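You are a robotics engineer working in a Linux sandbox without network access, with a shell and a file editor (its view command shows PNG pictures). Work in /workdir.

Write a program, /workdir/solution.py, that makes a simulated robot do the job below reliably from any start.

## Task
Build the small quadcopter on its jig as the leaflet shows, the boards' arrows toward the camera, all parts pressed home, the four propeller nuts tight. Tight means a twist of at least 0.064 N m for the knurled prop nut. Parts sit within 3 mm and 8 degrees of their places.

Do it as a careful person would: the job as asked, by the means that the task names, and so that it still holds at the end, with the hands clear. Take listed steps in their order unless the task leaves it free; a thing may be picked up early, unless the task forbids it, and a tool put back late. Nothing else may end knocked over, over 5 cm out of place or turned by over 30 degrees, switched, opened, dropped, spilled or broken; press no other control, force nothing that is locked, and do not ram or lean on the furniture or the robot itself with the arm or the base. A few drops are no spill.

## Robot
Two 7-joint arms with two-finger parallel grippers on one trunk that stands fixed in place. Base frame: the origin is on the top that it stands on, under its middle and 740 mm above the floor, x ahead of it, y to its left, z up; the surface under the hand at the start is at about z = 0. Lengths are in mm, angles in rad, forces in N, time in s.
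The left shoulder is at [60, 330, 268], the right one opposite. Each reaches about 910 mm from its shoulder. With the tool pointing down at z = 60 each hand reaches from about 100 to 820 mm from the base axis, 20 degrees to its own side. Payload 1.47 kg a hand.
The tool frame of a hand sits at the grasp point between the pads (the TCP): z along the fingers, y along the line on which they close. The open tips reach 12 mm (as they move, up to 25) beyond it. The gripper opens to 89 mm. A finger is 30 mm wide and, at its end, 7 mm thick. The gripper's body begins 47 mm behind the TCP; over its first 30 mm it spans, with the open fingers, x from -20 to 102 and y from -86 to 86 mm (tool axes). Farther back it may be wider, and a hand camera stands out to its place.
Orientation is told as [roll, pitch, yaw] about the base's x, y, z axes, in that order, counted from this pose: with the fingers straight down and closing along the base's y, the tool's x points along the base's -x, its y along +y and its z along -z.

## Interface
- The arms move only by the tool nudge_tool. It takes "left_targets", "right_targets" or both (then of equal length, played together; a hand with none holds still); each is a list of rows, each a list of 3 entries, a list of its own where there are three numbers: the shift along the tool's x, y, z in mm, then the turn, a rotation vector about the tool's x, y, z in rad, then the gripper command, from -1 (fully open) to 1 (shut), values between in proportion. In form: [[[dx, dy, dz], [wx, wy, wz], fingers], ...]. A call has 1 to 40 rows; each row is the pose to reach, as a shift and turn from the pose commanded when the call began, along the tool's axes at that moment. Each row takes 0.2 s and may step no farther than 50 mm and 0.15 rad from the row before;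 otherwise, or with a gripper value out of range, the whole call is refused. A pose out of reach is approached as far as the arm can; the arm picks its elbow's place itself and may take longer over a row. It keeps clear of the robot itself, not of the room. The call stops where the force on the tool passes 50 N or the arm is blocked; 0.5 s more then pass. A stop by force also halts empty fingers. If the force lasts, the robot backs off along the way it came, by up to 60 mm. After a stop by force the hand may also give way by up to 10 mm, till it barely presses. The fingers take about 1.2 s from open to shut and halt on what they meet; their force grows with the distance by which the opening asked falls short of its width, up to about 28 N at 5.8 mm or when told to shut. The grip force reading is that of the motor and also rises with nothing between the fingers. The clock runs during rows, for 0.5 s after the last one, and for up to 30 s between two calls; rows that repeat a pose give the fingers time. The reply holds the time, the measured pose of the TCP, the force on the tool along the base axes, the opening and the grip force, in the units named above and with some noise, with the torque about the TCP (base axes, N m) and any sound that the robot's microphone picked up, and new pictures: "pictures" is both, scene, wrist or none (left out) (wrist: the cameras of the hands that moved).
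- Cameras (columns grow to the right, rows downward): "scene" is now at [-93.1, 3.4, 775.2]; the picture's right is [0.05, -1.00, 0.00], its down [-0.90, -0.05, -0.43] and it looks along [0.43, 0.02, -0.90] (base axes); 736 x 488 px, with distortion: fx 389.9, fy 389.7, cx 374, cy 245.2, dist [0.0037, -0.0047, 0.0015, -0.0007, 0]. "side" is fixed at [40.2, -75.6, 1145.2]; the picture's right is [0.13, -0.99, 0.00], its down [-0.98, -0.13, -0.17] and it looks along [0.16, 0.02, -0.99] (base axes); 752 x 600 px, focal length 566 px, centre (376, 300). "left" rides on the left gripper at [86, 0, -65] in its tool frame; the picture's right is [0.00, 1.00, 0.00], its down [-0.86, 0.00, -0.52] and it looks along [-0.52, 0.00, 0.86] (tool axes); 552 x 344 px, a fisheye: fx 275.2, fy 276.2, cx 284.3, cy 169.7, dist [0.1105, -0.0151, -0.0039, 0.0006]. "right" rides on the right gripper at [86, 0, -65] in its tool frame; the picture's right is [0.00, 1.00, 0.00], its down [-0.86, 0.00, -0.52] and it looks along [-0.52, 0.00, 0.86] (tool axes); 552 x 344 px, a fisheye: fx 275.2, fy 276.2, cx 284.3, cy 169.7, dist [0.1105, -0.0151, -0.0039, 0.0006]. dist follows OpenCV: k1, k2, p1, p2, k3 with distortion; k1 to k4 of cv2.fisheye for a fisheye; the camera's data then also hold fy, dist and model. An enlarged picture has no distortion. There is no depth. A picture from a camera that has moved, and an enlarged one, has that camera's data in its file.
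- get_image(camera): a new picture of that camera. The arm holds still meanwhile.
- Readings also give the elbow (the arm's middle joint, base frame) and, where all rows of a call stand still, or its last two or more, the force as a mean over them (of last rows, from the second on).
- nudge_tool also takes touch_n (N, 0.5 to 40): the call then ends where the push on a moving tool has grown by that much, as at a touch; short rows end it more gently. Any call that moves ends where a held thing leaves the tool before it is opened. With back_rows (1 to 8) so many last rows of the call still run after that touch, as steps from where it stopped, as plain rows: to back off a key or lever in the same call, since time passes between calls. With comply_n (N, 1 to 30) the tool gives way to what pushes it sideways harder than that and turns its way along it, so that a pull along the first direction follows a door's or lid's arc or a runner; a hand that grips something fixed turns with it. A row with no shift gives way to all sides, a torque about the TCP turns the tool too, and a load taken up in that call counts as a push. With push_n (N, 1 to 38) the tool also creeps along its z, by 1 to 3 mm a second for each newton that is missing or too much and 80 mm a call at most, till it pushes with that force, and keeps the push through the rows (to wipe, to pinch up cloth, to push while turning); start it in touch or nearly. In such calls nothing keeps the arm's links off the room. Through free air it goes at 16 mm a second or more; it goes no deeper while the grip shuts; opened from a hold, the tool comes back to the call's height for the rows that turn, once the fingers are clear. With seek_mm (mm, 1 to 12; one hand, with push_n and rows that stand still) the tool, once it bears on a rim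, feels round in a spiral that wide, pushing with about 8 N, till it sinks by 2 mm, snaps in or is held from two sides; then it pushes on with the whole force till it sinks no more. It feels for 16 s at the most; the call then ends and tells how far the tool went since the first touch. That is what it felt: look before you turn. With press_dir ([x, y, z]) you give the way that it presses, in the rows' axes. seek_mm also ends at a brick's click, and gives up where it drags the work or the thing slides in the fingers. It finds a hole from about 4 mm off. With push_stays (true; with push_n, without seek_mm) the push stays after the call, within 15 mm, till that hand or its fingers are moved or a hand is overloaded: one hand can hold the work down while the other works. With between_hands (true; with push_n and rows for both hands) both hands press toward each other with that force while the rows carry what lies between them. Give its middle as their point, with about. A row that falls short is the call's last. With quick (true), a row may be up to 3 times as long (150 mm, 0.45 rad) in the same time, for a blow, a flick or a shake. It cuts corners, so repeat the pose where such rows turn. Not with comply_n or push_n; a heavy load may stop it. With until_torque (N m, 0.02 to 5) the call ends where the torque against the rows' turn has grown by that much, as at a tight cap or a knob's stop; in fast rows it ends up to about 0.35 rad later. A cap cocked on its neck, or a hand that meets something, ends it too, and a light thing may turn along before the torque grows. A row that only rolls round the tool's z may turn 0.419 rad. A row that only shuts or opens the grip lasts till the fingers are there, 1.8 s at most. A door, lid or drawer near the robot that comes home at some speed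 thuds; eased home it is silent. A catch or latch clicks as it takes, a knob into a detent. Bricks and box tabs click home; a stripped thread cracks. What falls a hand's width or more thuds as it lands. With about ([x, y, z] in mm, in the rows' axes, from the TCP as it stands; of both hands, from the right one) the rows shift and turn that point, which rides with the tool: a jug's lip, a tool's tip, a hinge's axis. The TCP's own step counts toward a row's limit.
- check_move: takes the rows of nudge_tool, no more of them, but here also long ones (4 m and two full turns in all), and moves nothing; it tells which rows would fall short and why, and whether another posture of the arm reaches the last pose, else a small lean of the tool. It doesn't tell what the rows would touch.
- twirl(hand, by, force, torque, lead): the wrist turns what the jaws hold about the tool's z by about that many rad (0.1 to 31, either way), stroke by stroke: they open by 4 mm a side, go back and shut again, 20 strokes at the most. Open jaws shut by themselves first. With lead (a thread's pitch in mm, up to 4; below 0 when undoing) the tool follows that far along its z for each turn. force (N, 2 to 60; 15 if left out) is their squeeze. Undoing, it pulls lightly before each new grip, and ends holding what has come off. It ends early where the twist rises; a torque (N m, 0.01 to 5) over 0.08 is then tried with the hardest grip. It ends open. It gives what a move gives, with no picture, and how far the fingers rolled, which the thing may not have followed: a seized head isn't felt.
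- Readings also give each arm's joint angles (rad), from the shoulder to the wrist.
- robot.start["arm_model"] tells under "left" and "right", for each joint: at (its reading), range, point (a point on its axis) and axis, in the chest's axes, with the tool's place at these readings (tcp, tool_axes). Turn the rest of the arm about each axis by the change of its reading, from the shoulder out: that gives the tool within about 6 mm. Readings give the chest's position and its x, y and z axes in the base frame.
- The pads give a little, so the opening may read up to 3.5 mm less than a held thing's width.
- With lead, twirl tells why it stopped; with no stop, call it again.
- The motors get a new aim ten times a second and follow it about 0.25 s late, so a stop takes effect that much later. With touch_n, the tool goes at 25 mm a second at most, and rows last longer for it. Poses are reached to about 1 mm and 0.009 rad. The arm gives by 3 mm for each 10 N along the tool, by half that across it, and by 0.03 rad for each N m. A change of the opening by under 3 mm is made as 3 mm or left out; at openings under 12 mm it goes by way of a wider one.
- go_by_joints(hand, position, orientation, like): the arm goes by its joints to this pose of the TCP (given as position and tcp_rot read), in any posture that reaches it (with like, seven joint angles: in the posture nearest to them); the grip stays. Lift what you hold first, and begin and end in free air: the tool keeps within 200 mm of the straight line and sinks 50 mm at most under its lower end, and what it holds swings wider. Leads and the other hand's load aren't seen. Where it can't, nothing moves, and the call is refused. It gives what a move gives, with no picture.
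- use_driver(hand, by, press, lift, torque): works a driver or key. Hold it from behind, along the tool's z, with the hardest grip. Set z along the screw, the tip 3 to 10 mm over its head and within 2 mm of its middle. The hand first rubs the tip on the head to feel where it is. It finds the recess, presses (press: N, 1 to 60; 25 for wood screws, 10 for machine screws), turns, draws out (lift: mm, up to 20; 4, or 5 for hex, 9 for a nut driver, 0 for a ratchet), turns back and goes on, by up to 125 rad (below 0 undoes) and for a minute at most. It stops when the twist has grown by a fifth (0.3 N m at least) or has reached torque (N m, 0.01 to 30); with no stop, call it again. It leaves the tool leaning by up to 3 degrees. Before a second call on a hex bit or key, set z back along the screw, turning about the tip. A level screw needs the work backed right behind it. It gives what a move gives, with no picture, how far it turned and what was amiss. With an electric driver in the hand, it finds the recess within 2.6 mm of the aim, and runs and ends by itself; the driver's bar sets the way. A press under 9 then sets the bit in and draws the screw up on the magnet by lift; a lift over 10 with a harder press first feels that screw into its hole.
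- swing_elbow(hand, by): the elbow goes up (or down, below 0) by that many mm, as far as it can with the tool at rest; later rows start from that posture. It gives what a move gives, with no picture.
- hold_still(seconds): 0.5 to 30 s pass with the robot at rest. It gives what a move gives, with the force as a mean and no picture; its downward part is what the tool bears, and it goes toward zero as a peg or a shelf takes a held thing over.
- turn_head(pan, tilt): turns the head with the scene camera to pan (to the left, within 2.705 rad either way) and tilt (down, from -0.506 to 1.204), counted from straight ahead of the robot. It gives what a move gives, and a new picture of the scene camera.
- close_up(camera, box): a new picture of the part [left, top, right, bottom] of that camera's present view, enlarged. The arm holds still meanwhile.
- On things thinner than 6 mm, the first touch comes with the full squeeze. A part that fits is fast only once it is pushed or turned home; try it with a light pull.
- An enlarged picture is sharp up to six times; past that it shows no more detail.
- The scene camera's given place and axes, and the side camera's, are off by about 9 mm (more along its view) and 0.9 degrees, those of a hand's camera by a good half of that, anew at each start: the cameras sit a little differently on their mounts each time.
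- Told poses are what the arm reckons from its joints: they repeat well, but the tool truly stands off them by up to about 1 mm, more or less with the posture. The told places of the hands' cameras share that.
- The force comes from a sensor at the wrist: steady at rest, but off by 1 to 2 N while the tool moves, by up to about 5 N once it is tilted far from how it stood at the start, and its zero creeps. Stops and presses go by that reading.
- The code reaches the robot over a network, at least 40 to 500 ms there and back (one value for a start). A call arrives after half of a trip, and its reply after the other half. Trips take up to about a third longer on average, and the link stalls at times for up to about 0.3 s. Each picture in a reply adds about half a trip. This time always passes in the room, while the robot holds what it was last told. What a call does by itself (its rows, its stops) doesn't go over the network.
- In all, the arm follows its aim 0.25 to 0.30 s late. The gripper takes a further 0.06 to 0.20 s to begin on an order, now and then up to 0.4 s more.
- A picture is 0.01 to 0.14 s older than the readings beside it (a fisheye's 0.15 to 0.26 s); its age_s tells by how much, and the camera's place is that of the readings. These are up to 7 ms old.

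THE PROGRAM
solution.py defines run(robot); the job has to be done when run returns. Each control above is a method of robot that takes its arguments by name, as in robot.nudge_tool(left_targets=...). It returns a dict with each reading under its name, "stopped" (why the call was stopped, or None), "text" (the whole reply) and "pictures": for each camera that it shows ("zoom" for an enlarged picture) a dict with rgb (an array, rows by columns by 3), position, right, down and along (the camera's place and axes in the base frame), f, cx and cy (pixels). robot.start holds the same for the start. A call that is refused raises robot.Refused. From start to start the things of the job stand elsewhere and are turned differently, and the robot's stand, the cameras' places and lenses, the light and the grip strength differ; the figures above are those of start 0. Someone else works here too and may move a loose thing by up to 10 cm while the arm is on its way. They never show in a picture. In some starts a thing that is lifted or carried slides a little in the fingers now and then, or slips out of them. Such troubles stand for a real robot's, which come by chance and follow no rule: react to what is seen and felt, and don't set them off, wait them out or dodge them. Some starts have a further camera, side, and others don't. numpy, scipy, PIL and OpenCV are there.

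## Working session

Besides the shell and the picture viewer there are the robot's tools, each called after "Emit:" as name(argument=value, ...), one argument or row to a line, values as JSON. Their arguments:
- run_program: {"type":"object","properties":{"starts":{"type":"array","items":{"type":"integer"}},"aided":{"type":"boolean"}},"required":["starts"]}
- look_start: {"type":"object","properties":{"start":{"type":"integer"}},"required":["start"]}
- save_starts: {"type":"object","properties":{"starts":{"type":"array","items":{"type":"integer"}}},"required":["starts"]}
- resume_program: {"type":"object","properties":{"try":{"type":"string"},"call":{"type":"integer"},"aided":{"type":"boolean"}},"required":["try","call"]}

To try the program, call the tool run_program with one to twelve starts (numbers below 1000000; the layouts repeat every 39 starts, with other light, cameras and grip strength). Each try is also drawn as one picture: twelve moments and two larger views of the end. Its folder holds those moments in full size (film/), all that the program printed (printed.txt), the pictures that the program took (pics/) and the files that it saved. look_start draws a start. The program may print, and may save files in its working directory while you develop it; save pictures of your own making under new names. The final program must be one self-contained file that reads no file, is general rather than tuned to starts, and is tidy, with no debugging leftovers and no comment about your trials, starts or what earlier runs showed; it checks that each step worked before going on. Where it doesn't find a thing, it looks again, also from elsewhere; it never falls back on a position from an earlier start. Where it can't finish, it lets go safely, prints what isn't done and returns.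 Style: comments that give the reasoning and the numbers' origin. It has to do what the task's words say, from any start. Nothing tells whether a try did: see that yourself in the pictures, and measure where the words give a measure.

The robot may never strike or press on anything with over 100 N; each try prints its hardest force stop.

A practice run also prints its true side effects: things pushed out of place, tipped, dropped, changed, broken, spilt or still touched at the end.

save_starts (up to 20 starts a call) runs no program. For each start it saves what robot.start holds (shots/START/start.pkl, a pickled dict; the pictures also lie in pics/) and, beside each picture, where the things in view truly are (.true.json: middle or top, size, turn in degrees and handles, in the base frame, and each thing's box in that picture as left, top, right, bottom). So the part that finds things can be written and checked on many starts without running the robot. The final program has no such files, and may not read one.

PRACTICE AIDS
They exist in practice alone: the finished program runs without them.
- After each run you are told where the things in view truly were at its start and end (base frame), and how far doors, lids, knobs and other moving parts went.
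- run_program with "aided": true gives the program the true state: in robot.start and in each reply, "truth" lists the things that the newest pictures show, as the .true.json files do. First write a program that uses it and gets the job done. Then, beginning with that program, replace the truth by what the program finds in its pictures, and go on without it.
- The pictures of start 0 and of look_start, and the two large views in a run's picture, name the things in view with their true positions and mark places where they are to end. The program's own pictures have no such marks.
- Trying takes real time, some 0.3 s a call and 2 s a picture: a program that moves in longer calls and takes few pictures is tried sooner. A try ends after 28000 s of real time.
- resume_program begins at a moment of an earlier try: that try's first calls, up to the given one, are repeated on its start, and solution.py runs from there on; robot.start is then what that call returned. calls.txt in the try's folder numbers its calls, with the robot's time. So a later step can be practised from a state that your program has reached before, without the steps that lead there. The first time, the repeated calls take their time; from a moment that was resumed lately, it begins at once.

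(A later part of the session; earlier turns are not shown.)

```bash
cd /workdir && cat src/40_models.py src/45_finding.py
```

```text
# ---------------------------------------------------------------------------------------------
# The kit, as measured in enlarged pictures. The frame's origin is the middle of its top face,
# x toward the camera's pocket. A part's origin is the middle of its underside, as it is mounted.
# ---------------------------------------------------------------------------------------------

MOTORS = [(60.0 * a, 66.0 * b) for a, b in CORNERS]
STACK_PINS = [(15.25 * a, 15.25 * b) for a, b in CORNERS]
STANDOFFS = (40.0, 0.0), (-40.0, 0.0)
FRAME_HEIGHT = 21.4                 # of the frame's top face above the table
PEG_HEIGHT = 15.4                   # of the propellers on their rack


def frame_shape():
    shape = [box(23.7, 23.7, 0, 7, (66, 0), 1.08, "tbsh"),              # camera pocket
             box(16.7, 22.7, 0, 7, (-60, 0), 1.08, "tbsh"),             # receiver pocket
             cylinder(13.5, 0, 13.2, (-88, 0), 8, "bs"),                # antenna socket
             cylinder(12.66, 12.2, 14, (-88, 0), 9.45, "th")]
    for at in MOTORS:
        shape += [cylinder(31, -3, 0, at, edges="t"), cylinder(23, 3, 14.3, at, edges="ts"),
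                  cylinder(20, 13.3, 16, at, edges="t"), cylinder(5, 16, 32.5, at, edges="s"),
                  cylinder(3, 32, 34, at, edges="t")]
    for at in STACK_PINS:
        shape += [cylinder(6, 0, 2.4, at, edges="t"), cylinder(3, 2.4, 31.5, at, edges="s"),
                  cylinder(1.6, 31, 33, at, edges="t")]
    for at in STANDOFFS:
        shape += [cylinder(7.5, 0, 36.2, at), cylinder(5, 36.2, 42.5, at, edges="s"),
                  cylinder(3, 42, 44, at, edges="t")]
    return shape


def jig_shape():
    """The frame's plates and the jig under them. They only serve as obstacles."""
    shape = [box(156, 168, -FRAME_HEIGHT, -13), box(24, 212, -FRAME_HEIGHT, -13),
             box(180, 29, -4, 0, (-9, 0)), box(42, 42, -4, 0)]
    shape += [box(178, 15, -4, 0).moved(turn(z=np.arctan2(y, x))) for x, y in MOTORS[:2]]
    return shape + [cylinder(31, -13, 0, at) for at in MOTORS]


def board_shape():
    shape = [box(38, 38, 3.9, 5.4, edges="t")]
    return shape + [cylinder(7.5, 0, 9, at, 3.7, "th") for at in STACK_PINS]


def guard_shape():
    """The wall flares toward its upper rim."""
    shape = [cylinder(86, 0, 26, bore=82.3, edges="b"), cylinder(88.3, 26, 30, bore=86, edges="th"),
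             cylinder(82.5, 0, 0.1, bore=82.3, edges="h"), cylinder(28.6, 0, 12, bore=24.1, edges="tbh")]
    spoke = box(27, 3.75, 0, 3, (27.7, 0), edges="t")
    return shape + [spoke.moved(turn(z=i * np.pi / 2)) for i in range(4)]


def ring_of(radius, z, count=12):
    angle = (np.arange(count) + 0.5) * 2 * np.pi / count
    return np.c_[radius * np.cos(angle), radius * np.sin(angle), np.full(count, z)]


def grid_of(xs, ys, zs):
    return np.array(list(itertools.product(xs, ys, zs)), float)


class Kind:
    """A kind of part.

    colours: names of colours, each with the points where it shows; the first is the plainest.
    lying: the same for when it lies on its side, if they differ.
    rests: the poses in which it may lie, the usual one first.
    period: the turn about the vertical after which it then looks the same; 0 if it is round.
    sides: (turn about its z, width, height of the fingertips) for each way to close the fingers on it.
    press: if it snaps in, the heights of the fingertips where they shut and where they press it.
    """

    def __init__(self, name, shape, colours, period, sides, press=None, rests=(np.eye(4),), lying=None):
        self.name, self.shape, self.colours, self.rests, self.period = name, shape, colours, rests, period
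        self.sides, self.press, self.lying = sides, press, lying or colours
        self.cloud = cloud_of(shape)
        self.middle = (self.cloud.min(0) + self.cloud.max(0)) / 2
        self.radius = np.hypot(*((self.cloud - self.middle) @ rests[0][:2, :3].T).T).max()

    def marks(self, pose):
        """Its colours with the points where they show at this pose."""
        return [(colour, carry(pose, spots))
                for colour, spots in (self.lying if lean(pose) > 0.3 else self.colours).items()]


def all_round(ways, width, tips, first=0.0):
    return [(first + way * 2 * np.pi / ways, width, tips) for way in range(ways)]


def board(name, colour):
    """The colour shows best along the edges, between the grommets."""
    spots = np.vstack([grid_of((-17.5, 17.5), (-9, -5, 5, 9), [5.4]),
                       grid_of((-9, -5, 5, 9), (-17.5, 17.5), [5.4])])
    return Kind(name, board_shape(), {colour: spots}, np.pi / 2, all_round(4, 38, 1.2))


def propeller(colour):
    """The twisted blades have no fixed outline, so only the hub's edges are looked for."""
    shape = [cylinder(13.7, 0, 8.5, bore=5.6, edges="bs"), cylinder(12.7, 8.5, 9, bore=5.6, edges="th"),
             box(31, 12, 1, 8, (22.5, 0), edges=""), box(31, 12, 1, 8, (-22.5, 0), edges="")]
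    spots = np.vstack([grid_of((-33, -27, -21, -15, 15, 21, 27, 33), [0], [4.5]), ring_of(4.7, 9, 4)])
    return Kind(colour + " propeller", shape, {colour: spots}, np.pi, all_round(2, 13.7, 1.0),
                rests=[shift(z=PEG_HEIGHT), np.eye(4)])


FRAME, JIG = frame_shape(), jig_shape()
ON_ITS_SIDE = turn(y=np.pi / 2)

BOARDS = board("speed control board", "green"), board("flight control board", "blue"), board("video board", "purple")
PROPELLERS = ORANGE_PROPELLER, TEAL_PROPELLER = propeller("orange"), propeller("teal")
CAMERA = Kind(
    "camera",
    [box(19, 19, 0, 20.6)]
    + placed([cylinder(12, 9.5, 17.5), cylinder(10, 17, 18.5, edges="t")], shift(z=13.5) @ ON_ITS_SIDE),
    {"red": grid_of((-6, 0, 6), (-6, 0, 6), [20.6])},
    2 * np.pi, all_round(2, 19, 10.0), press=(26, 20.6))
RECEIVER = Kind(
    "receiver",
    [box(12, 18, 0, 18)],
    {"pale": grid_of((-3, 3), (-6.5, -4.5, 4.5, 6.5), [18])},
    np.pi, all_round(2, 18, 9.0), press=(23.5, 18), rests=[shift(z=6) @ ON_ITS_SIDE, np.eye(4)],
    lying={"pale": grid_of([-6], (-5, 0, 5), (4, 9, 14))})
ANTENNA = Kind(
    "antenna",
    [cylinder(6.5, 0.5, 14.6, edges="bs"), cylinder(12, 15.2, 26.8), cylinder(4, 26.8, 51, edges="s"),
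     cylinder(16.6, 53.1, 63.3), cylinder(10.6, 50.5, 66, edges="t")],
    {"green": grid_of([-7], (-4, 0, 4), (55, 58, 61)), "black": grid_of([-3], (-2.5, 2.5), (19, 23))},
    2 * np.pi, all_round(24, 16.6, 50.0), press=(71.5, 66),
    rests=[shift(z=z) @ turn(y=np.radians(angle)) for z, angle in ((4.6, 86), (3.4, 75), (13, 94), (13, 86))])
GUARD = Kind(
    "guard",
    guard_shape(),
    {"dark": np.vstack([ring_of(43.5, 30), ring_of(13.2, 12, 8)])},
    np.pi / 2, all_round(24, 28.6, 4.0), press=(8.5, 3))       # the fingers shut on its hub, over the spokes
NUT = Kind(
    "nut",
    [cylinder(16.3, 3, 14, bore=5.6, edges="tbsh"), cylinder(10, 0, 14, bore=5.6, edges="h")],
    {"pale": ring_of(5.5, 14, 8)},
    0, all_round(24, 16.3, 3.0))
DECK = Kind(
    "deck",
    [box(98.2, 36, 0, 3.5), box(66, 36, 3.5, 14, wall=1.55, edges="tbsh")]
    + [cylinder(8, 0, 3.5, at, 5.9, "h") for at in STANDOFFS],
    {"yellow": np.vstack([grid_of((-27, -9, 9, 27), (-17, 17), [13.5]), grid_of((-32, 32), (-8, 8), [13.5])])},
    np.pi, all_round(2, 36, 1.5) + all_round(2, 66, 5.0, np.pi / 2),
    press=(19.5, 3.5))                                          # on the floor of its pocket
BATTERY = Kind(
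    "battery",
    [box(60, 30, 0, 22.9, edges="bs"), box(58.7, 30, 22, 23, edges="t"), box(48.9, 29.9, 22, 23, edges="t")],
    {"pale": grid_of((-20, -10, 0, 10, 20), (-10, 10), [23]), "dark": grid_of((-27, 27), (-9, 0, 9), [23])},
    np.pi, all_round(2, 30, 13.0) + all_round(2, 60, 13.0, np.pi / 2), press=(28.5, 23))
KINDS = (*BOARDS, *PROPELLERS, CAMERA, RECEIVER, ANTENNA, GUARD, NUT, DECK, BATTERY)

LEAFLET = placed([box(428, 306, -3, 0, (0, 153))], turn(z=np.pi / 2) @ turn(x=np.pi / 3))


class Seat:
    """Where a part belongs on the frame.

    guide: the height of the pins, shaft or pocket that lead it there.
    ways: into how many equal turns about its z it fits there alike, counted from angle.
    push: the force with which it is led down in the fingers.
    let_go: how far above its place it may be when they open.
    rest: how far above its place it then stands. A catch holds it 1.4 mm up till it is pressed.
    aside: how far along the frame from its middle it is pressed.
    """

    def __init__(self, kind, at, height, guide, ways, angle=0.0, push=14, let_go=3.0, rest=0.0, aside=0.0):
        self.kind, self.entry, self.push, self.let_go, self.aside = kind, guide - height, push, let_go, aside
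        self.rest = 1.4 if kind.press else rest
        self.poses = [shift(*at, height) @ turn(z=angle + i * 2 * np.pi / ways) for i in range(ways)]
        self.name = f"{kind.name} at x {at[0]:.0f}, y {at[1]:.0f} of the frame"


# The leaflet's steps in their order. It shows the guards' spokes along the diagonals, the blades
# across the frame, and teal propellers front left and rear right.
SEATS = [
    *(Seat(kind, (0, 0), 2.4 + 9 * i, 33, 1) for i, kind in enumerate(BOARDS)),
    # Over the receiver's middle the shut fingers would graze the rear standoff.
    Seat(RECEIVER, (-60, 0), 0, 7, 2, aside=-4),
    Seat(CAMERA, (66, 0), 0, 7, 1),
    # The antenna hangs in slanted fingers, where a harder push would swing it.
    Seat(ANTENNA, (-88, 0), 0, 14, 24, push=8),
    # A guard that is pushed over its motor's edge cocks and wedges; let go there, it slides down.
    *(Seat(GUARD, at, 0, 16, 4, np.pi / 4, push=4, let_go=16.5) for at in MOTORS),
    *(Seat(TEAL_PROPELLER if x * y > 0 else ORANGE_PROPELLER, (x, y), 16, 34, 2, np.pi / 2) for x, y in MOTORS),
    # A nut drops onto its thread six turns above its place.
    *(Seat(NUT, at, 25, 34, 24, push=10, let_go=8.2, rest=4.8) for at in MOTORS),
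    Seat(DECK, (0, 0), 36.2, 44, 2),
    Seat(BATTERY, (0, 0), 39.7, 50.2, 2, let_go=4.5),
]


class Part:
    """One part, at a pose; merit tells how well it matched there."""

    def __init__(self, kind, pose, merit=1.0):
        self.kind, self.pose, self.merit = kind, pose, merit
        self.measured = False               # whether the pose comes from close views

    def centre(self):
        return carry(self.pose, self.kind.middle)

    def is_lying(self):
        return lean(self.pose) > 0.3

    def shape(self):
        return placed(self.kind.shape, self.pose)

    def cloud(self):
        return carry(self.pose, self.kind.cloud)


# ---------------------------------------------------------------------------------------------
# Finding things: colour tells where to look, the edges tell whether it is there.
# ---------------------------------------------------------------------------------------------

def blobs(view, tint, size, level, most=14):
    """Where patches of a colour, about size mm across, lie at that height; the clearest first."""
    sigma = size / 3 * view.scale(view.on_level(view.size / 2, level))
    shrink = max(1, int(sigma / 2))
    mask = cv2.blur(view.tint(tint).astype(np.float32), (shrink, shrink))[::shrink, ::shrink]
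    inner, outer = (cv2.GaussianBlur(mask, (0, 0), k * sigma / shrink) for k in (1, 2))
    standing_out = inner - outer
    peaks = np.argwhere((standing_out == ndimage.maximum_filter(standing_out, 7)) & (standing_out > 0.03))
    peaks = peaks[np.argsort(-standing_out[tuple(peaks.T)])][:most]
    return view.on_level(shrink * peaks[:, ::-1], level)


def colour_share(view, kind, pose):
    """How fully a part at this pose shows its colours; three of four spots count as all."""
    return np.prod([min(1.0, 1.3 * view.lookup(view.tint(colour), spots).mean()) for colour, spots in kind.marks(pose)])


def headings(kind, step):
    """Turns that move a part's rim by step mm, over one period."""
    count = max(1, int(kind.period * kind.radius / step))
    return np.arange(count) * kind.period / count


def match(view, kind, poses, reach, grain):
    """The best of these poses, slid by up to reach mm, with its merit from edges and colour."""
    found = [(score * (0.25 + 0.75 * colour_share(view, kind, pose)), pose)
             for score, pose in search(view, kind.shape, poses, reach, grain)]
    return max(found, key=lambda entry: entry[0], default=(0.0, poses[0]))


def swivelled(kind, pose, angles):
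    """The pose turned about the vertical through the part's middle."""
    middle = shift(*carry(pose, kind.middle))
    return [middle @ turn(z=angle) @ inverse(middle) @ pose for angle in angles]


def locate(view, kind, poses, reach):
    """(merit, pose) of a part that lies within reach of one of these poses, in two rounds."""
    pose = match(view, kind, poses, reach, 0.6)[1]
    angles = np.arange(-4, 5) * 0.5 / kind.radius if kind.period else [0]
    return match(view, kind, swivelled(kind, pose, angles), 2.0, 0.3)


def sightings(view, kind, wanted):
    """Parts of a kind that a view may show, at the places that wanted lets pass."""
    grain = max(0.7, 1.0 / view.scale(view.on_level(view.size / 2, 0)))
    found = []
    for rest in kind.rests:
        colour, spots = kind.marks(rest)[0]
        middle, size = spots.mean(0), np.sort(np.ptp(spots[:, :2], axis=0)).mean() + 6
        places = blobs(view, colour, size, middle[2])
        for place in places[wanted(places)]:
            poses = [shift(*place) @ turn(z=angle) @ shift(*-middle) @ rest for angle in headings(kind, 4.0)]
            merit, pose = match(view, kind, poses, 3 + 0.3 * size, grain)
            # The first rest is the usual one; another has to fit clearly better.
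            found.append(Part(kind, pose, merit if rest is kind.rests[0] else 0.9 * merit))
    return found


def find_frame(view):
    """(merit, pose) of the frame. Two of its red motor caps, side by side, propose a pose.

    From afar its two ends look alike.
    """
    best = 0.0, None
    caps = blobs(view, "red", 22, FRAME_HEIGHT + 16)
    for (first, second), i in itertools.product(itertools.permutations(caps, 2), range(4)):
        a, b = np.array(MOTORS[i - 1]), np.array(MOTORS[i])
        if abs(np.linalg.norm(second - first) - np.linalg.norm(b - a)) > 6:
            continue
        angle = np.arctan2(*(second - first)[1::-1]) - np.arctan2(*(b - a)[::-1])
        pose = shift(*(first + second) / 2) @ turn(z=angle) @ shift(*-(a + b) / 2, -16)
        if view.lookup(view.tint("red"), carry(pose, np.c_[MOTORS, np.full(4, 16)])).sum() >= 3:
            best = max([best] + search(view, FRAME, [pose], 5, 1.0), key=lambda entry: entry[0])
    return best


def home_in(view, shape, pose, reach, depth):
    """(score, pose) of the frame in the view of a camera whose own place is not known yet.

    It may show up to reach mm aside, and depth mm nearer or farther than the camera is told.
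    """
    sight = unit(pose[:3, 3] - view.eye)
    for share, (farther, angle) in itertools.product((1, 0.5, 0.2), ((depth, 0), (0, 0.08))):
        poses = [shift(*sight * farther * step) @ pose @ turn(z=angle * step) for step in np.linspace(-share, share, 9)]
        score, pose = (search(view, shape, poses, reach * share ** 2 + 3, 0.5 + 0.5 * share) or [(0.0, pose)])[0]
    return score, pose


def find_leaflet(view, table):
    """The leaflet's pose. It stands about 200 mm behind the table's origin, under the frame.

    Its paper and print are less brown than the table, the wall and the boxes round it.
    """
    sheet, pose = LEAFLET[0], table @ shift(-200)
    for step in (16, 8, 4, 2):
        rims = [np.vstack([points for points, _ in sheet.rim(sheet.half, 0, 15)]) * (1 + side * (step + 1) / sheet.half)
                for side in (-1, 1)]
        poses = [pose @ shift(x, y) @ turn(z=angle / 200) for x, y, angle in step * grid_of(*[range(-4, 5)] * 3)]
        pixels = view.project([carry(pose @ sheet.pose, rims) for pose in poses])
        red, _, blue = np.moveaxis(view.sample(pixels) + 5, -1, 0)
        contrast = np.clip(-np.diff(np.log(blue / red), axis=1), -0.25, 0.25)
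        pose = poses[np.argmax((contrast * view.shows(pixels[:, 1:])).sum((1, 2)))]
    return pose


def arrow_turn(view, pose):
    """(clearness, turn) that brings a board's x along its white arrow.

    The arrow spans from (8, +-6) to (17, 0). Each row and column of the pattern sums to
    nothing, so only slanted edges score, and chips and glare do not.
    """
    spots = grid_of(np.arange(8.5, 17.1, 0.5), np.arange(-6, 6.1, 0.5), [5.8])
    pattern = 1.0 * (np.abs(spots[:, 1]) < (17 - spots[:, 0]) * 6 / 9).reshape(18, -1)
    pattern -= pattern.mean(0)
    pattern -= pattern.mean(1)[:, None]
    colours = np.array([view.sample(view.project(carry(pose @ turn(z=i * np.pi / 2), spots))) for i in range(4)])
    light = np.log(colours.min(2) + 10)
    light = np.maximum(light, np.median(light))                # dark chips count as plain board
    scores = light @ pattern.ravel() / np.sum(pattern ** 2)
    return scores.max() - max(0.0, np.sort(scores)[-2]), turn(z=scores.argmax() * np.pi / 2)


def led_turn(view, pose):
    """(clearness, pose) of a lying receiver, turned so that its z leaves the face with the LED."""
    middle = shift(*RECEIVER.middle)
    best = 0.0, pose
    for i in range(4):
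        turned = pose @ middle @ turn(x=i * np.pi / 2) @ inverse(middle)
        if unit(view.eye - turned[:3, 3]) @ turned[:3, 2] > 0.2:
            colours = view.sample(view.project(carry(turned, grid_of(range(-4, 5), range(-7, 8), [18.3]))))
            green = np.log((colours[:, 1] + 5) / (colours[:, ::2].mean(1) + 5))
            best = max(best, (np.sort(green)[-5] - np.median(green), turned), key=lambda entry: entry[0])
    return best


def along_blades(view, kind, pose):
    """A propeller's pose, turned to where its colour lies round the hub."""
    angles = np.radians(np.arange(-30, 31))
    radii = np.r_[-34:-11, 12:35]
    points = np.stack([np.outer(np.cos(angles), radii), np.outer(np.sin(angles), radii),
                       np.full((len(angles), len(radii)), 4.5)], -1)
    weight = view.lookup(view.tint(*kind.colours), carry(pose, points)).sum(1)
    return pose @ turn(z=weight @ angles / max(1, weight.sum()))


def overlap(first, second):
    """Whether two sightings claim the same spot. The antenna alone may lie on another part."""
    apart = np.linalg.norm(first.centre() - second.centre())
    if apart > first.kind.radius + second.kind.radius or (first.kind is ANTENNA) != (second.kind is ANTENNA):
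        return False
    if first.kind is second.kind and apart < 0.7 * first.kind.radius:
        return True
    for one, other in ((first, second), (second, first)):
        footprint = cv2.convexHull(other.cloud()[:, :2].astype(np.float32))
        if cv2.pointPolygonTest(footprint, tuple(one.centre()[:2]), True) > -4:
            return True
    return False


def measure(part, views):
    """Refines a loose part's pose from close views. Tells whether it is known well enough now."""
    kind, view = part.kind, views[-1]
    if kind is ANTENNA:
        # It may lie with an end on something; two views tell its height and slope.
        head = kind.colours["green"].mean(0)
        level = shift(*carry(part.pose, head)) @ turn(z=np.arctan2(part.pose[1, 2], part.pose[0, 2]))
        fits = []
        for rest in kind.rests:
            start = level @ shift(*-carry(rest, head)[:2], -level[2, 3]) @ rest
            pose = locate(view, kind, swivelled(kind, start, np.arange(-3, 4) * 0.07), 10)[1]
            fits.append(refine(views, kind.shape, pose, (0.5, 3, 3, 0.05, 0.08, 0.001) * np.array([6, 1, 1, 1, 1, 1]),
                               pose @ shift(z=33), reaches=(3, 2, 1.5, 1, 0.6, 0.4)))
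        fit = max(fits, key=lambda fit: fit.share)
        part.pose = fit.pose
        return len(views) > 1 and fit.share > 0.5
    poses = swivelled(kind, part.pose, np.arange(-2, 3) * 2.5 / kind.radius)
    if kind is RECEIVER:
        # From afar, a standing one looks much like a lying one.
        poses += [shift(*part.centre()[:2]) @ turn(z=angle) @ shift(*-carry(rest, kind.middle)[:2]) @ rest
                  for rest in kind.rests for angle in headings(kind, 2.0)]
    pose = locate(view, kind, poses, 4)[1]
    fit = refine([view], kind.shape, pose, (2, 2, 0.3, 0.003, 0.003, 0.05 if kind.period else 0.001))
    part.pose = fit.pose
    if fit.share < (0.55 if colour_share(view, kind, fit.pose) > 0.3 else 0.75):
        return False
    if kind in PROPELLERS:
        part.pose = along_blades(view, kind, along_blades(view, kind, part.pose))
    if kind in BOARDS:
        clearness, quarter = arrow_turn(view, part.pose)
        part.pose = part.pose @ quarter
        return clearness > 0.15
    if kind is RECEIVER:
        clearness, part.pose = led_turn(view, part.pose)
        return clearness > 0.17
    return True


def hand_eye(shots, shape, frame):
    """The hand camera's error and the frame's pose that agree best with (tool pose, picture) shots, or None."""
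    def mount(error):
        return HAND_CAMERA @ as_pose(error) @ inverse(HAND_CAMERA)

    def mismatch(unknowns):
        pose = as_pose([*unknowns[6:9], 0, 0, unknowns[9]])
        # The camera is told to within about 8 mm and 0.01 rad; the table is the base's level.
        terms = [unknowns[:6] / [8, 8, 8, 0.01, 0.01, 0.01], [(unknowns[8] - FRAME_HEIGHT) / 0.2]]
        for tool, in_camera, weights in sights:
            seen = tool @ mount(unknowns[:6]) @ in_camera
            terms.append(weights @ np.r_[(seen - pose)[:3, 3], as_step(seen @ inverse(pose))[3:]])
        return np.concatenate(terms)

    unknowns = np.r_[np.zeros(6), frame[:2, 3], FRAME_HEIGHT, heading(frame)]
    for attempt in range(4):
        frame, sights = as_pose([*unknowns[6:9], 0, 0, unknowns[9]]), []
        for tool, picture in shots:
            camera = tool @ mount(unknowns[:6])
            view = View(picture, camera @ inverse(tool))
            start = frame if attempt else home_in(view, shape, frame, 60, 30)[1]
            fit = refine([view], shape, start, (4, 4, 4, 0.02, 0.02, 0.03), reaches=(2, 1.5, 1, 0.7, 0.5, 0.5))
            if fit.share > 0.45:
                # The arm's own pose is good to about 0.4 mm and 0.002 rad.
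                spread = np.linalg.inv(fit.info + 1e-6 * np.eye(6)) + np.diag([0.4] * 3 + [0.002] * 3) ** 2
                sights.append((tool, inverse(camera) @ fit.pose, np.linalg.inv(np.linalg.cholesky(spread))))
        unknowns = least_squares(mismatch, unknowns, loss="soft_l1", f_scale=2.0).x
    if len(sights) < 3:
        return None
    frame, error = as_pose([*unknowns[6:9], 0, 0, unknowns[9]]), mount(unknowns[:6])
    # These close views also tell the frame's front from its rear.
    views = [View(picture, tool @ error @ inverse(tool)) for tool, picture in shots]
    return error, max(frame, frame @ turn(z=np.pi),
                      key=lambda pose: sum(search(view, shape, [pose], 1)[0][0] for view in views))
```

```bash
cd /workdir && cat src/50_arm.py src/55_room.py
```

```text
# ---------------------------------------------------------------------------------------------
# The arms.
# ---------------------------------------------------------------------------------------------

FULL_OPENING = 89.0
FINGER_HALF_WIDTH = 16.0
HAND_CAMERA = shift(86, 0, -65)                     # its place in the tool frame
HAND_CAMERA_AXIS = np.array([-0.517, 0.0, 0.856])


class Trouble(Exception):
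    """A step did not go as planned and has to be tried anew."""


class Hopeless(Exception):
    """A step cannot be done."""


def tip_reach(opening):
    """How far the tips reach beyond the TCP; measured by touching the table."""
    return np.interp(opening, [0, 16, 28, 40, 55, 70, 89], [24.3, 25.2, 25.1, 24.2, 22.4, 18.7, 12.2])


def finger_shape(opening, closed=None):
    """The fingers with their links, and the room they pass in closing; measured in pictures."""
    closed = opening if closed is None else closed
    tip, shape = tip_reach(closed), []
    for side in (1, -1):
        for width, thickness, back, front in ((32, 7, 41, 0), (20, 13.7, 48, 10.5)):
            inner, outer = closed / 2, opening / 2 + thickness
            shape.append(box(width, outer - inner, tip - back, tip - front, (0, side * (inner + outer) / 2)))
        shape.append(rod((0, side * (opening / 2 + 10), tip - 51), (0, side * (opening / 2 + 43), tip - 70), 14))
    return shape


@functools.lru_cache(None)
def hand_model(opening, closed):
    """The hand up to the wrist, as solids and as points."""
    fingers = finger_shape(opening, closed)
    body = [box(55, 104, -100, -47, (3.5, 0)), box(76, 104, -155, -100), box(26, 60, -121, -82, (-46, 0)),
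            box(76, 34, -100, -64, (69, 0)), cylinder(96, -290, -155)]
    return fingers + body, np.vstack([cloud_of(fingers, 5), cloud_of(body, 16)])


class Kinematics:
    """The arm model that the robot tells, used to choose postures."""

    def __init__(self, model, chest):
        self.at, self.limits = np.array(model["at"]), np.array(model["range"])
        self.points = np.array(model["point"]) + chest
        self.axes = unit(np.array(model["axis"]))
        self.tool = shift(*(np.array(model["tcp"]) + chest))
        self.tool[:3, :3] = Rotation.from_matrix(np.array(model["tool_axes"]).T).as_matrix()
        self.base = self.points[0] * [1, 1, 0]

    def forward(self, q):
        """The tool's pose, and a point on each joint's axis with that axis."""
        chain, points, axes = np.eye(4), [], []
        for point, axis, angle in zip(self.points, self.axes, q - self.at):
            points.append(chain[:3, :3] @ point + chain[:3, 3])
            axes.append(chain[:3, :3] @ axis)
            joint = turn(*(axis * angle))
            joint[:3, 3] = point - joint[:3, :3] @ point
            chain = chain @ joint
        return chain @ self.tool, np.array(points), np.array(axes)

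    def _solve(self, pose, swivel):
        """Joint angles for a pose with the elbow up and the third joint at swivel, or None."""
        x, y, _ = pose[:3, 3] - 200 * pose[:3, 2] - self.base
        q = np.array([np.arctan2(y, x) * self.axes[0, 2] - swivel, 0.2, swivel, 2.1, 0, 1.0, 0])
        q[6] = as_step(inverse(self.forward(q)[0]) @ pose)[5] * np.sign(self.axes[6] @ self.tool[:3, 2])
        free = [0, 1, 3, 4, 5, 6]
        for _ in range(30):
            now, points, axes = self.forward(q)
            error = np.r_[(pose - now)[:3, 3] / 300, cv2.Rodrigues(pose[:3, :3] @ now[:3, :3].T)[0].ravel()]
            if np.abs(error).max() < 2e-3:
                q[[0, 4, 6]] = wrap(q[[0, 4, 6]])
                return q
            slopes = np.vstack([np.cross(axes, now[:3, 3] - points).T / 300, axes.T])[:, free]
            step = slopes.T @ np.linalg.solve(slopes @ slopes.T + 1e-4 * np.eye(6), error)
            q[free] += step / max(1.0, np.abs(step).max() / 0.4)
        return None

    def posture(self, pose, reserve=1.0):
        """Joint angles for a pose, or None. With the full reserve, the arm can work round the pose.

        Near the base the elbow folds fully; swinging it aside gains some room there.
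        """
        spare = reserve * np.array([0.1, 0.1, 0.1, 0.01, 0.1, 0.1, 0.2])
        for swivel in (0.0, 0.4, -0.4, 0.8, -0.8):
            q = self._solve(pose, swivel)
            if q is None or q[3] < 0.35 + 0.4 * reserve or abs(q[6]) > self.limits[6, 1] - spare[6]:
                return None
            if np.all(q > self.limits[:, 0] + spare) and np.all(q < self.limits[:, 1] - spare):
                return q
        return None


class Arm:
    """One arm with its gripper and hand camera."""

    def __init__(self, robot, side):
        self.robot, self.side = robot, side
        self.kin = Kinematics(robot.start["arm_model"][side], np.array(robot.start["chest position"]))
        self.lens = robot.start["pictures"][side]
        self.mount = np.eye(4)              # error of the told camera, in the tool frame
        self.frame = None                   # the frame's pose as this arm measures it
        self.wood = WOOD_RATIOS
        self.allowed = {}                   # the robot's answers about poses near its body
        self.heard_snap = False
        self.note(robot.start)
        self.aim = self.pose                # the commanded pose, which rows count from
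        self.opening = self.width           # the commanded opening

    def note(self, reply):
        self.reply = reply
        self.pose = shift(*reply[self.side + "_position"])
        self.pose[:3, :3] = Rotation.from_euler("xyz", reply[self.side + "_tcp_rot"]).as_matrix()
        self.pose = self.pose @ FINGERS_DOWN
        self.q = np.array(reply[self.side + "_joint angles"])
        self.width = reply[self.side + "_grip_width"]
        self.squeeze = reply[self.side + "_gripper_force"]
        self.force = np.array(reply[self.side + "_ft_force"])
        self.twist = reply[self.side + "_wrist_torque"][2]
        self.heard_snap |= "heard: snap" in reply["text"]
        return reply

    def _rows(self, steps, opening):
        grip = float(np.clip(1 - 2 * opening / FULL_OPENING, -1, 1))
        return {self.side + "_targets": [[step[:3].tolist(), step[3:].tolist(), grip] for step in steps]}

    def _line(self, poses, pace):
        """Rows along straight lines through the poses, at most pace mm and 0.14 rad apart."""
        steps, last, back = [], self.aim, inverse(self.aim)
        for pose in poses:
            step = as_step(inverse(last) @ pose)
            count = int(max(1, np.ceil(np.linalg.norm(step[:3]) / pace), np.ceil(np.linalg.norm(step[3:]) / 0.14)))
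            count = min(count, 40 // len(poses))
            steps += [as_step(back @ last @ as_pose(step * i / count)) for i in range(1, count + 1)]
            last = pose
        return self._rows(steps, self.opening)

    def can_glide(self, pose):
        return "fall short" not in self.robot.check_move(**self._line([pose], 1000))["text"]

    def is_allowed(self, pose, opening):
        """Whether the robot's own check finds any posture for the pose."""
        key = round(opening), *np.rint(pose[:3] * [20, 20, 20, 0.3]).ravel()
        if key not in self.allowed:
            text = self.robot.check_move(**self._rows([as_step(inverse(self.aim) @ pose)], opening))["text"]
            self.allowed[key] = "no clear posture" not in text
        return self.allowed[key]

    def _arrived(self, pose):
        """Tells whether a move reached the pose, and works out what is commanded now.

        A stop leaves that on the move's line. An arm that presses stands off it, by up to 0.7 mm
        for each newton; one that is off without pressing has fallen short and stays where it is.
        """
        line, way = (pose - self.aim)[:3, 3], (self.pose - self.aim)[:3, 3]
        if self.reply["stopped"]:
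            pose = self.aim @ as_pose(as_step(inverse(self.aim) @ pose) * (way @ line) / max(line @ line, 1.0))
        off = as_step(inverse(pose) @ self.pose)
        give = 0.0 if self.reply["stopped"] else np.linalg.norm(self.force)
        near = np.linalg.norm(off[:3]) < 3 + 0.8 * give and np.linalg.norm(off[3:]) < 0.03 + 0.003 * give
        self.aim = pose if near else self.pose
        return near and not self.reply["stopped"]

    def glide(self, *poses, opening=None, pace=45.0, **options):
        """Moves in straight lines. Tells whether the last pose was reached."""
        if opening is not None:
            self.opening = opening
        self.note(self.robot.nudge_tool(**self._line(poses, pace), **options))
        return self._arrived(poses[-1])

    def set_opening(self, opening):
        self.glide(self.aim, opening=opening)
        return self.width

    def lowest(self):
        """The height of the fingers' lowest corner."""
        return carry(self.aim, hand_model(round(self.opening), round(self.opening))[1])[:, 2].min()

    def twirl(self, **options):
        """Turns what is between the fingers. Tells whether its twist ended that."""
        self.note(self.robot.twirl(hand=self.side, **options))
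        self.aim, self.opening = self.pose, self.width
        return "twist" in (self.reply["stopped"] or "")

    def swing(self, pose, q):
        """Goes by the joints into posture q. Tells whether it got there."""
        angles = Rotation.from_matrix((pose @ FINGERS_DOWN)[:3, :3]).as_euler("xyz")
        try:
            self.note(self.robot.go_by_joints(hand=self.side, position=pose[:3, 3].tolist(),
                                              orientation=angles.tolist(), like=q.tolist()))
        except self.robot.Refused:
            return False
        return self._arrived(pose)

    def photo(self, point, radius):
        """An enlarged picture from the hand camera of what lies within radius of a point."""
        lens = self.lens
        ray = carry(inverse(self.pose @ self.mount @ HAND_CAMERA), point)
        ray = np.array([ray[1], ray @ np.cross(HAND_CAMERA_AXIS, [0, 1, 0]), ray @ HAND_CAMERA_AXIS])
        angle = np.arctan2(np.hypot(*ray[:2]), ray[2])
        bent = angle * (1 + sum(k * angle ** (2 * i + 2) for i, k in enumerate(lens["dist"])))
        middle = np.array([lens["cx"], lens["cy"]]) + lens["f"] * bent * unit(ray[:2])
        size = np.array(lens["rgb"].shape[1::-1])
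        half = np.clip(lens["f"] * np.arctan(radius / np.linalg.norm(ray)), 26, size[1] / 2 - 1)
        middle = np.clip(middle, half, size - half)
        reply = self.robot.close_up(camera=self.side, box=np.r_[middle - half, middle + half].tolist())
        return reply["pictures"]["zoom"]

    def view(self, point, radius):
        """The same as a View, with the camera's error taken out and the fingers as screens."""
        return View(self.photo(point, radius), self.pose @ self.mount @ inverse(self.pose),
                    placed(finger_shape(self.width + 1), self.pose), self.wood)


# ---------------------------------------------------------------------------------------------
# What stands where, and how near a hand would come to it.
# ---------------------------------------------------------------------------------------------

# In a close view true parts match with 0.5 to 0.9, from the head with 0.4 and more.
# Chance likenesses seldom reach 0.45.
LEAST_MERIT, FAIR_MERIT, SURE_MERIT = 0.3, 0.42, 0.55
TALLEST_LOOSE = 32          # a guard
TALLEST_NEAR = 90           # the boxes by the leaflet and the finished quadcopter

# The workplace round the jig, x toward the robot and y to its right. The table's edge lies 395 mm
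# before the jig and the wall as far behind it. The neighbouring places begin 450 mm to its left
# and 570 mm to its right, and their charts, 260 mm tall, a little farther out.
WORKPLACE = np.array([[-320, -460], [390, 560]])
BOUNDS = [box(200, 4000, 0, 2000, (-480, 0)), box(500, 1000, 0, 275, (-200, -1045)),
          box(400, 1000, 0, 275, (-300, 1085))]
# The cardboard boxes on either side of the leaflet, to within 15 mm. They look too like the table to be seen.
BOXES = [box(140, 132, 0, 80, (-296, -343)), box(120, 190, 0, 90, (-312, 410))]
# The right neighbour's tray of leads, with a row of plugs at each end.
BOXES += [box(235, 165, 0, 12, (-18, 530)), box(30, 150, 0, 50, (-120, 535)), box(30, 150, 0, 50, (85, 535))]


class Room:
    """The jig's surroundings, from the frame's pose, the head's view and the places of the arms' bases."""

    def __init__(self, frame, view, bases):
        self.frame, self.bases = frame, bases
        self.table = frame @ shift(z=-FRAME_HEIGHT) @ turn(z=np.pi * (frame[0, 0] > 0))
        leaflet = find_leaflet(view, self.table)
        self.loose = []                     # Parts on the table
        self.mounted = []                   # Parts on the frame, in the frame's own axes
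        self.rack = {}                      # solids under the propellers that were seen on pegs
        self.leaflet = placed(LEAFLET, leaflet)
        # The head's post: pedestal, neck, bracket and pole. Each arm's flange, column and plugs.
        self.plinths = [cylinder(102, 0, 62), cylinder(66, 62, 94), box(194, 50, 93, 120, (-21, 0)),
                        cylinder(72, 90, 128, (-84, 0)), rod((0, 0, 120), (-140, 0, 650), 32)]
        for x, y, _ in bases:
            self.plinths += [cylinder(128, 0, 10, (x, y)), cylinder(100, 0, 160, (x, y)), box(60, 60, 0, 55, (x - 75, y))]
        # Above the columns the shoulders swing.
        self.robot = list(self.plinths)
        for x, y, _ in bases:
            self.robot += [cylinder(130, 150, 200, (x, y)), cylinder(200, 200, 340, (x, y))]
        # The leaflet is only known from afar, so it counts as 3 mm nearer.
        self.tall = placed(LEAFLET, leaflet @ shift(3)) + self.robot + placed(BOUNDS + BOXES, self.table)
        self.footprints = self.plinths + placed(BOXES, self.table) + placed([box(200, 400, 0, 9, (-115, 0))], leaflet)
        self.fixed_cloud = cloud_of(FRAME + JIG)
        self.overviews, self.last_sight = [], None

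    def add(self, part):
        self.loose.append(part)
        if part.kind in PROPELLERS and part.pose[2, 3] > PEG_HEIGHT - 3 and part.merit > 0.5:
            self.rack[tuple(np.rint(part.pose[:2, 3] / 25))] = cylinder(92, 0, 8.5, part.pose[:2, 3])

    def assembly(self):
        """The frame with what is mounted, in its own axes."""
        return FRAME + [solid for part in self.mounted for solid in part.shape()]

    def on_table(self, points):
        """Which points lie where a part of the kit could."""
        local = carry(inverse(self.table), points)[:, :2]
        inside = np.all((local > WORKPLACE[0]) & (local < WORKPLACE[1]), axis=1)
        solids = self.footprints + placed(JIG[:1], self.frame)
        return inside & (np.min([solid.distance(points * [1, 1, 0] + [0, 0, 4]) for solid in solids], axis=0) > 5)

    def table_points(self, pitch):
        points = carry(self.table, grid_of(*(np.arange(*span, pitch) for span in WORKPLACE.T), [0]))
        return points[self.on_table(points)]

    def needed(self, kind):
        return sum(seat.kind is kind for seat in SEATS) - sum(part.kind is kind for part in self.mounted)

    def wanting(self):
        """The kinds of which fewer have been seen for sure than are still needed."""
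        return [kind for kind in KINDS
                if sum(part.kind is kind and part.merit > SURE_MERIT for part in self.loose) < self.needed(kind)]

    def likely(self):
        """The loose parts, without the doubtful sightings that exceed the number still needed."""
        return [part for part in self.loose if part.merit > SURE_MERIT or self.needed(part.kind) > sum(
            other.kind is part.kind and other.merit > part.merit for other in self.loose)]

    def cloud_near(self, point, without=()):
        """Points on all low things that a hand at this point could meet."""
        clouds = [carry(self.frame, cloud) for cloud in [self.fixed_cloud] + [p.cloud() for p in self.mounted]]
        clouds += [part.cloud() for part in self.likely() if part not in without]
        clouds += [cloud_of([solid], 5) for solid in self.rack.values()]
        points = np.vstack(clouds)
        # The hand widens upward, so tall things count from farther off.
        return points[np.hypot(*(points - point)[:, :2].T) < 70 + 2.5 * points[:, 2]]

    def masked(self, view):
        """Where a view shows the quadcopter, its jig, the leaflet or the robot."""
        return view.covered(placed(self.assembly() + JIG, self.frame) + self.leaflet + self.plinths + view.screens, 1)

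    def hidden(self, points, eye, screens=()):
        """Which points something tall hides from eye."""
        return np.any([solid.hides(points, eye) for solid in [*self.tall, *screens]], axis=0)

    @staticmethod
    def bare(view):
        return cv2.morphologyEx(view.tint("wood").astype(np.uint8), cv2.MORPH_CLOSE, np.ones((5, 5))) > 0

    def known(self, view):
        """Where a view shows bare table, the rack or a loose part that has been found."""
        solids = [solid for part in self.likely() for solid in part.shape()]
        return self.bare(view) | view.covered(solids + list(self.rack.values()), 3)

    def sight(self, view):
        """A view with the masks of where it shows nothing unknown, and where it is blocked."""
        fixed = view.covered(placed(self.assembly() + JIG, self.frame) + self.leaflet, 3)
        return view, self.known(view) | fixed, view.covered(view.screens, 2)

    def seen_free(self, points):
        """Which points a camera has looked through. For low ones the newest sight decides."""
        free = np.zeros(len(points), bool)
        for view, clear, _ in self.overviews:
            free |= view.lookup(clear, points)
        if self.last_sight:
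            view, clear, hidden = self.last_sight
            free &= ~view.lookup(~hidden, points) | (points[:, 2] > TALLEST_LOOSE)
            free |= view.lookup(clear & ~hidden, points)
        return free

    def gap_to_tall(self, points):
        return min(solid.distance(points).min() for solid in self.tall)

    def clearance(self, points):
        """How far these points of a hand and its load are from all that they could meet in passing."""
        return min(points[:, 2].min() - TALLEST_NEAR + 5, self.gap_to_tall(points))

    def risk(self, tool, opening, closed, cloud):
        """What it costs to have the hand at this pose among the points of cloud; inf: it would hit."""
        solids, points = hand_model(opening, closed)
        points, near = carry(tool, points), np.inf
        # The robot keeps its fingertips about 85 mm off the axes of the arms' bases.
        tips = carry(tool, grid_of([0], (-opening / 2 - 3, opening / 2 + 3), [tip_reach(opening)]))
        leeway = min(np.hypot(*(tips - base)[:, :2].T).min() for base in self.bases) - 83
        if leeway < 0 or points[:, 2].min() < 0:
            return np.inf
        cloud = carry(inverse(tool), cloud)
        for solid in solids:
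            close = cloud[np.abs(cloud[:, 2] - solid.pose[2, 3]) < np.linalg.norm(solid.half) + 10]
            near = min(near, solid.distance(close).min(initial=np.inf))
            if near < 0.6:
                return np.inf
        far = self.gap_to_tall(points)
        if far < 2:
            return np.inf
        unseen = ~self.seen_free(points[points[:, 2] < TALLEST_NEAR])
        return 10 * np.exp(-np.array([near / 2.5, far / 15, leeway / 8])).sum() + 0.25 * unseen.sum()
```

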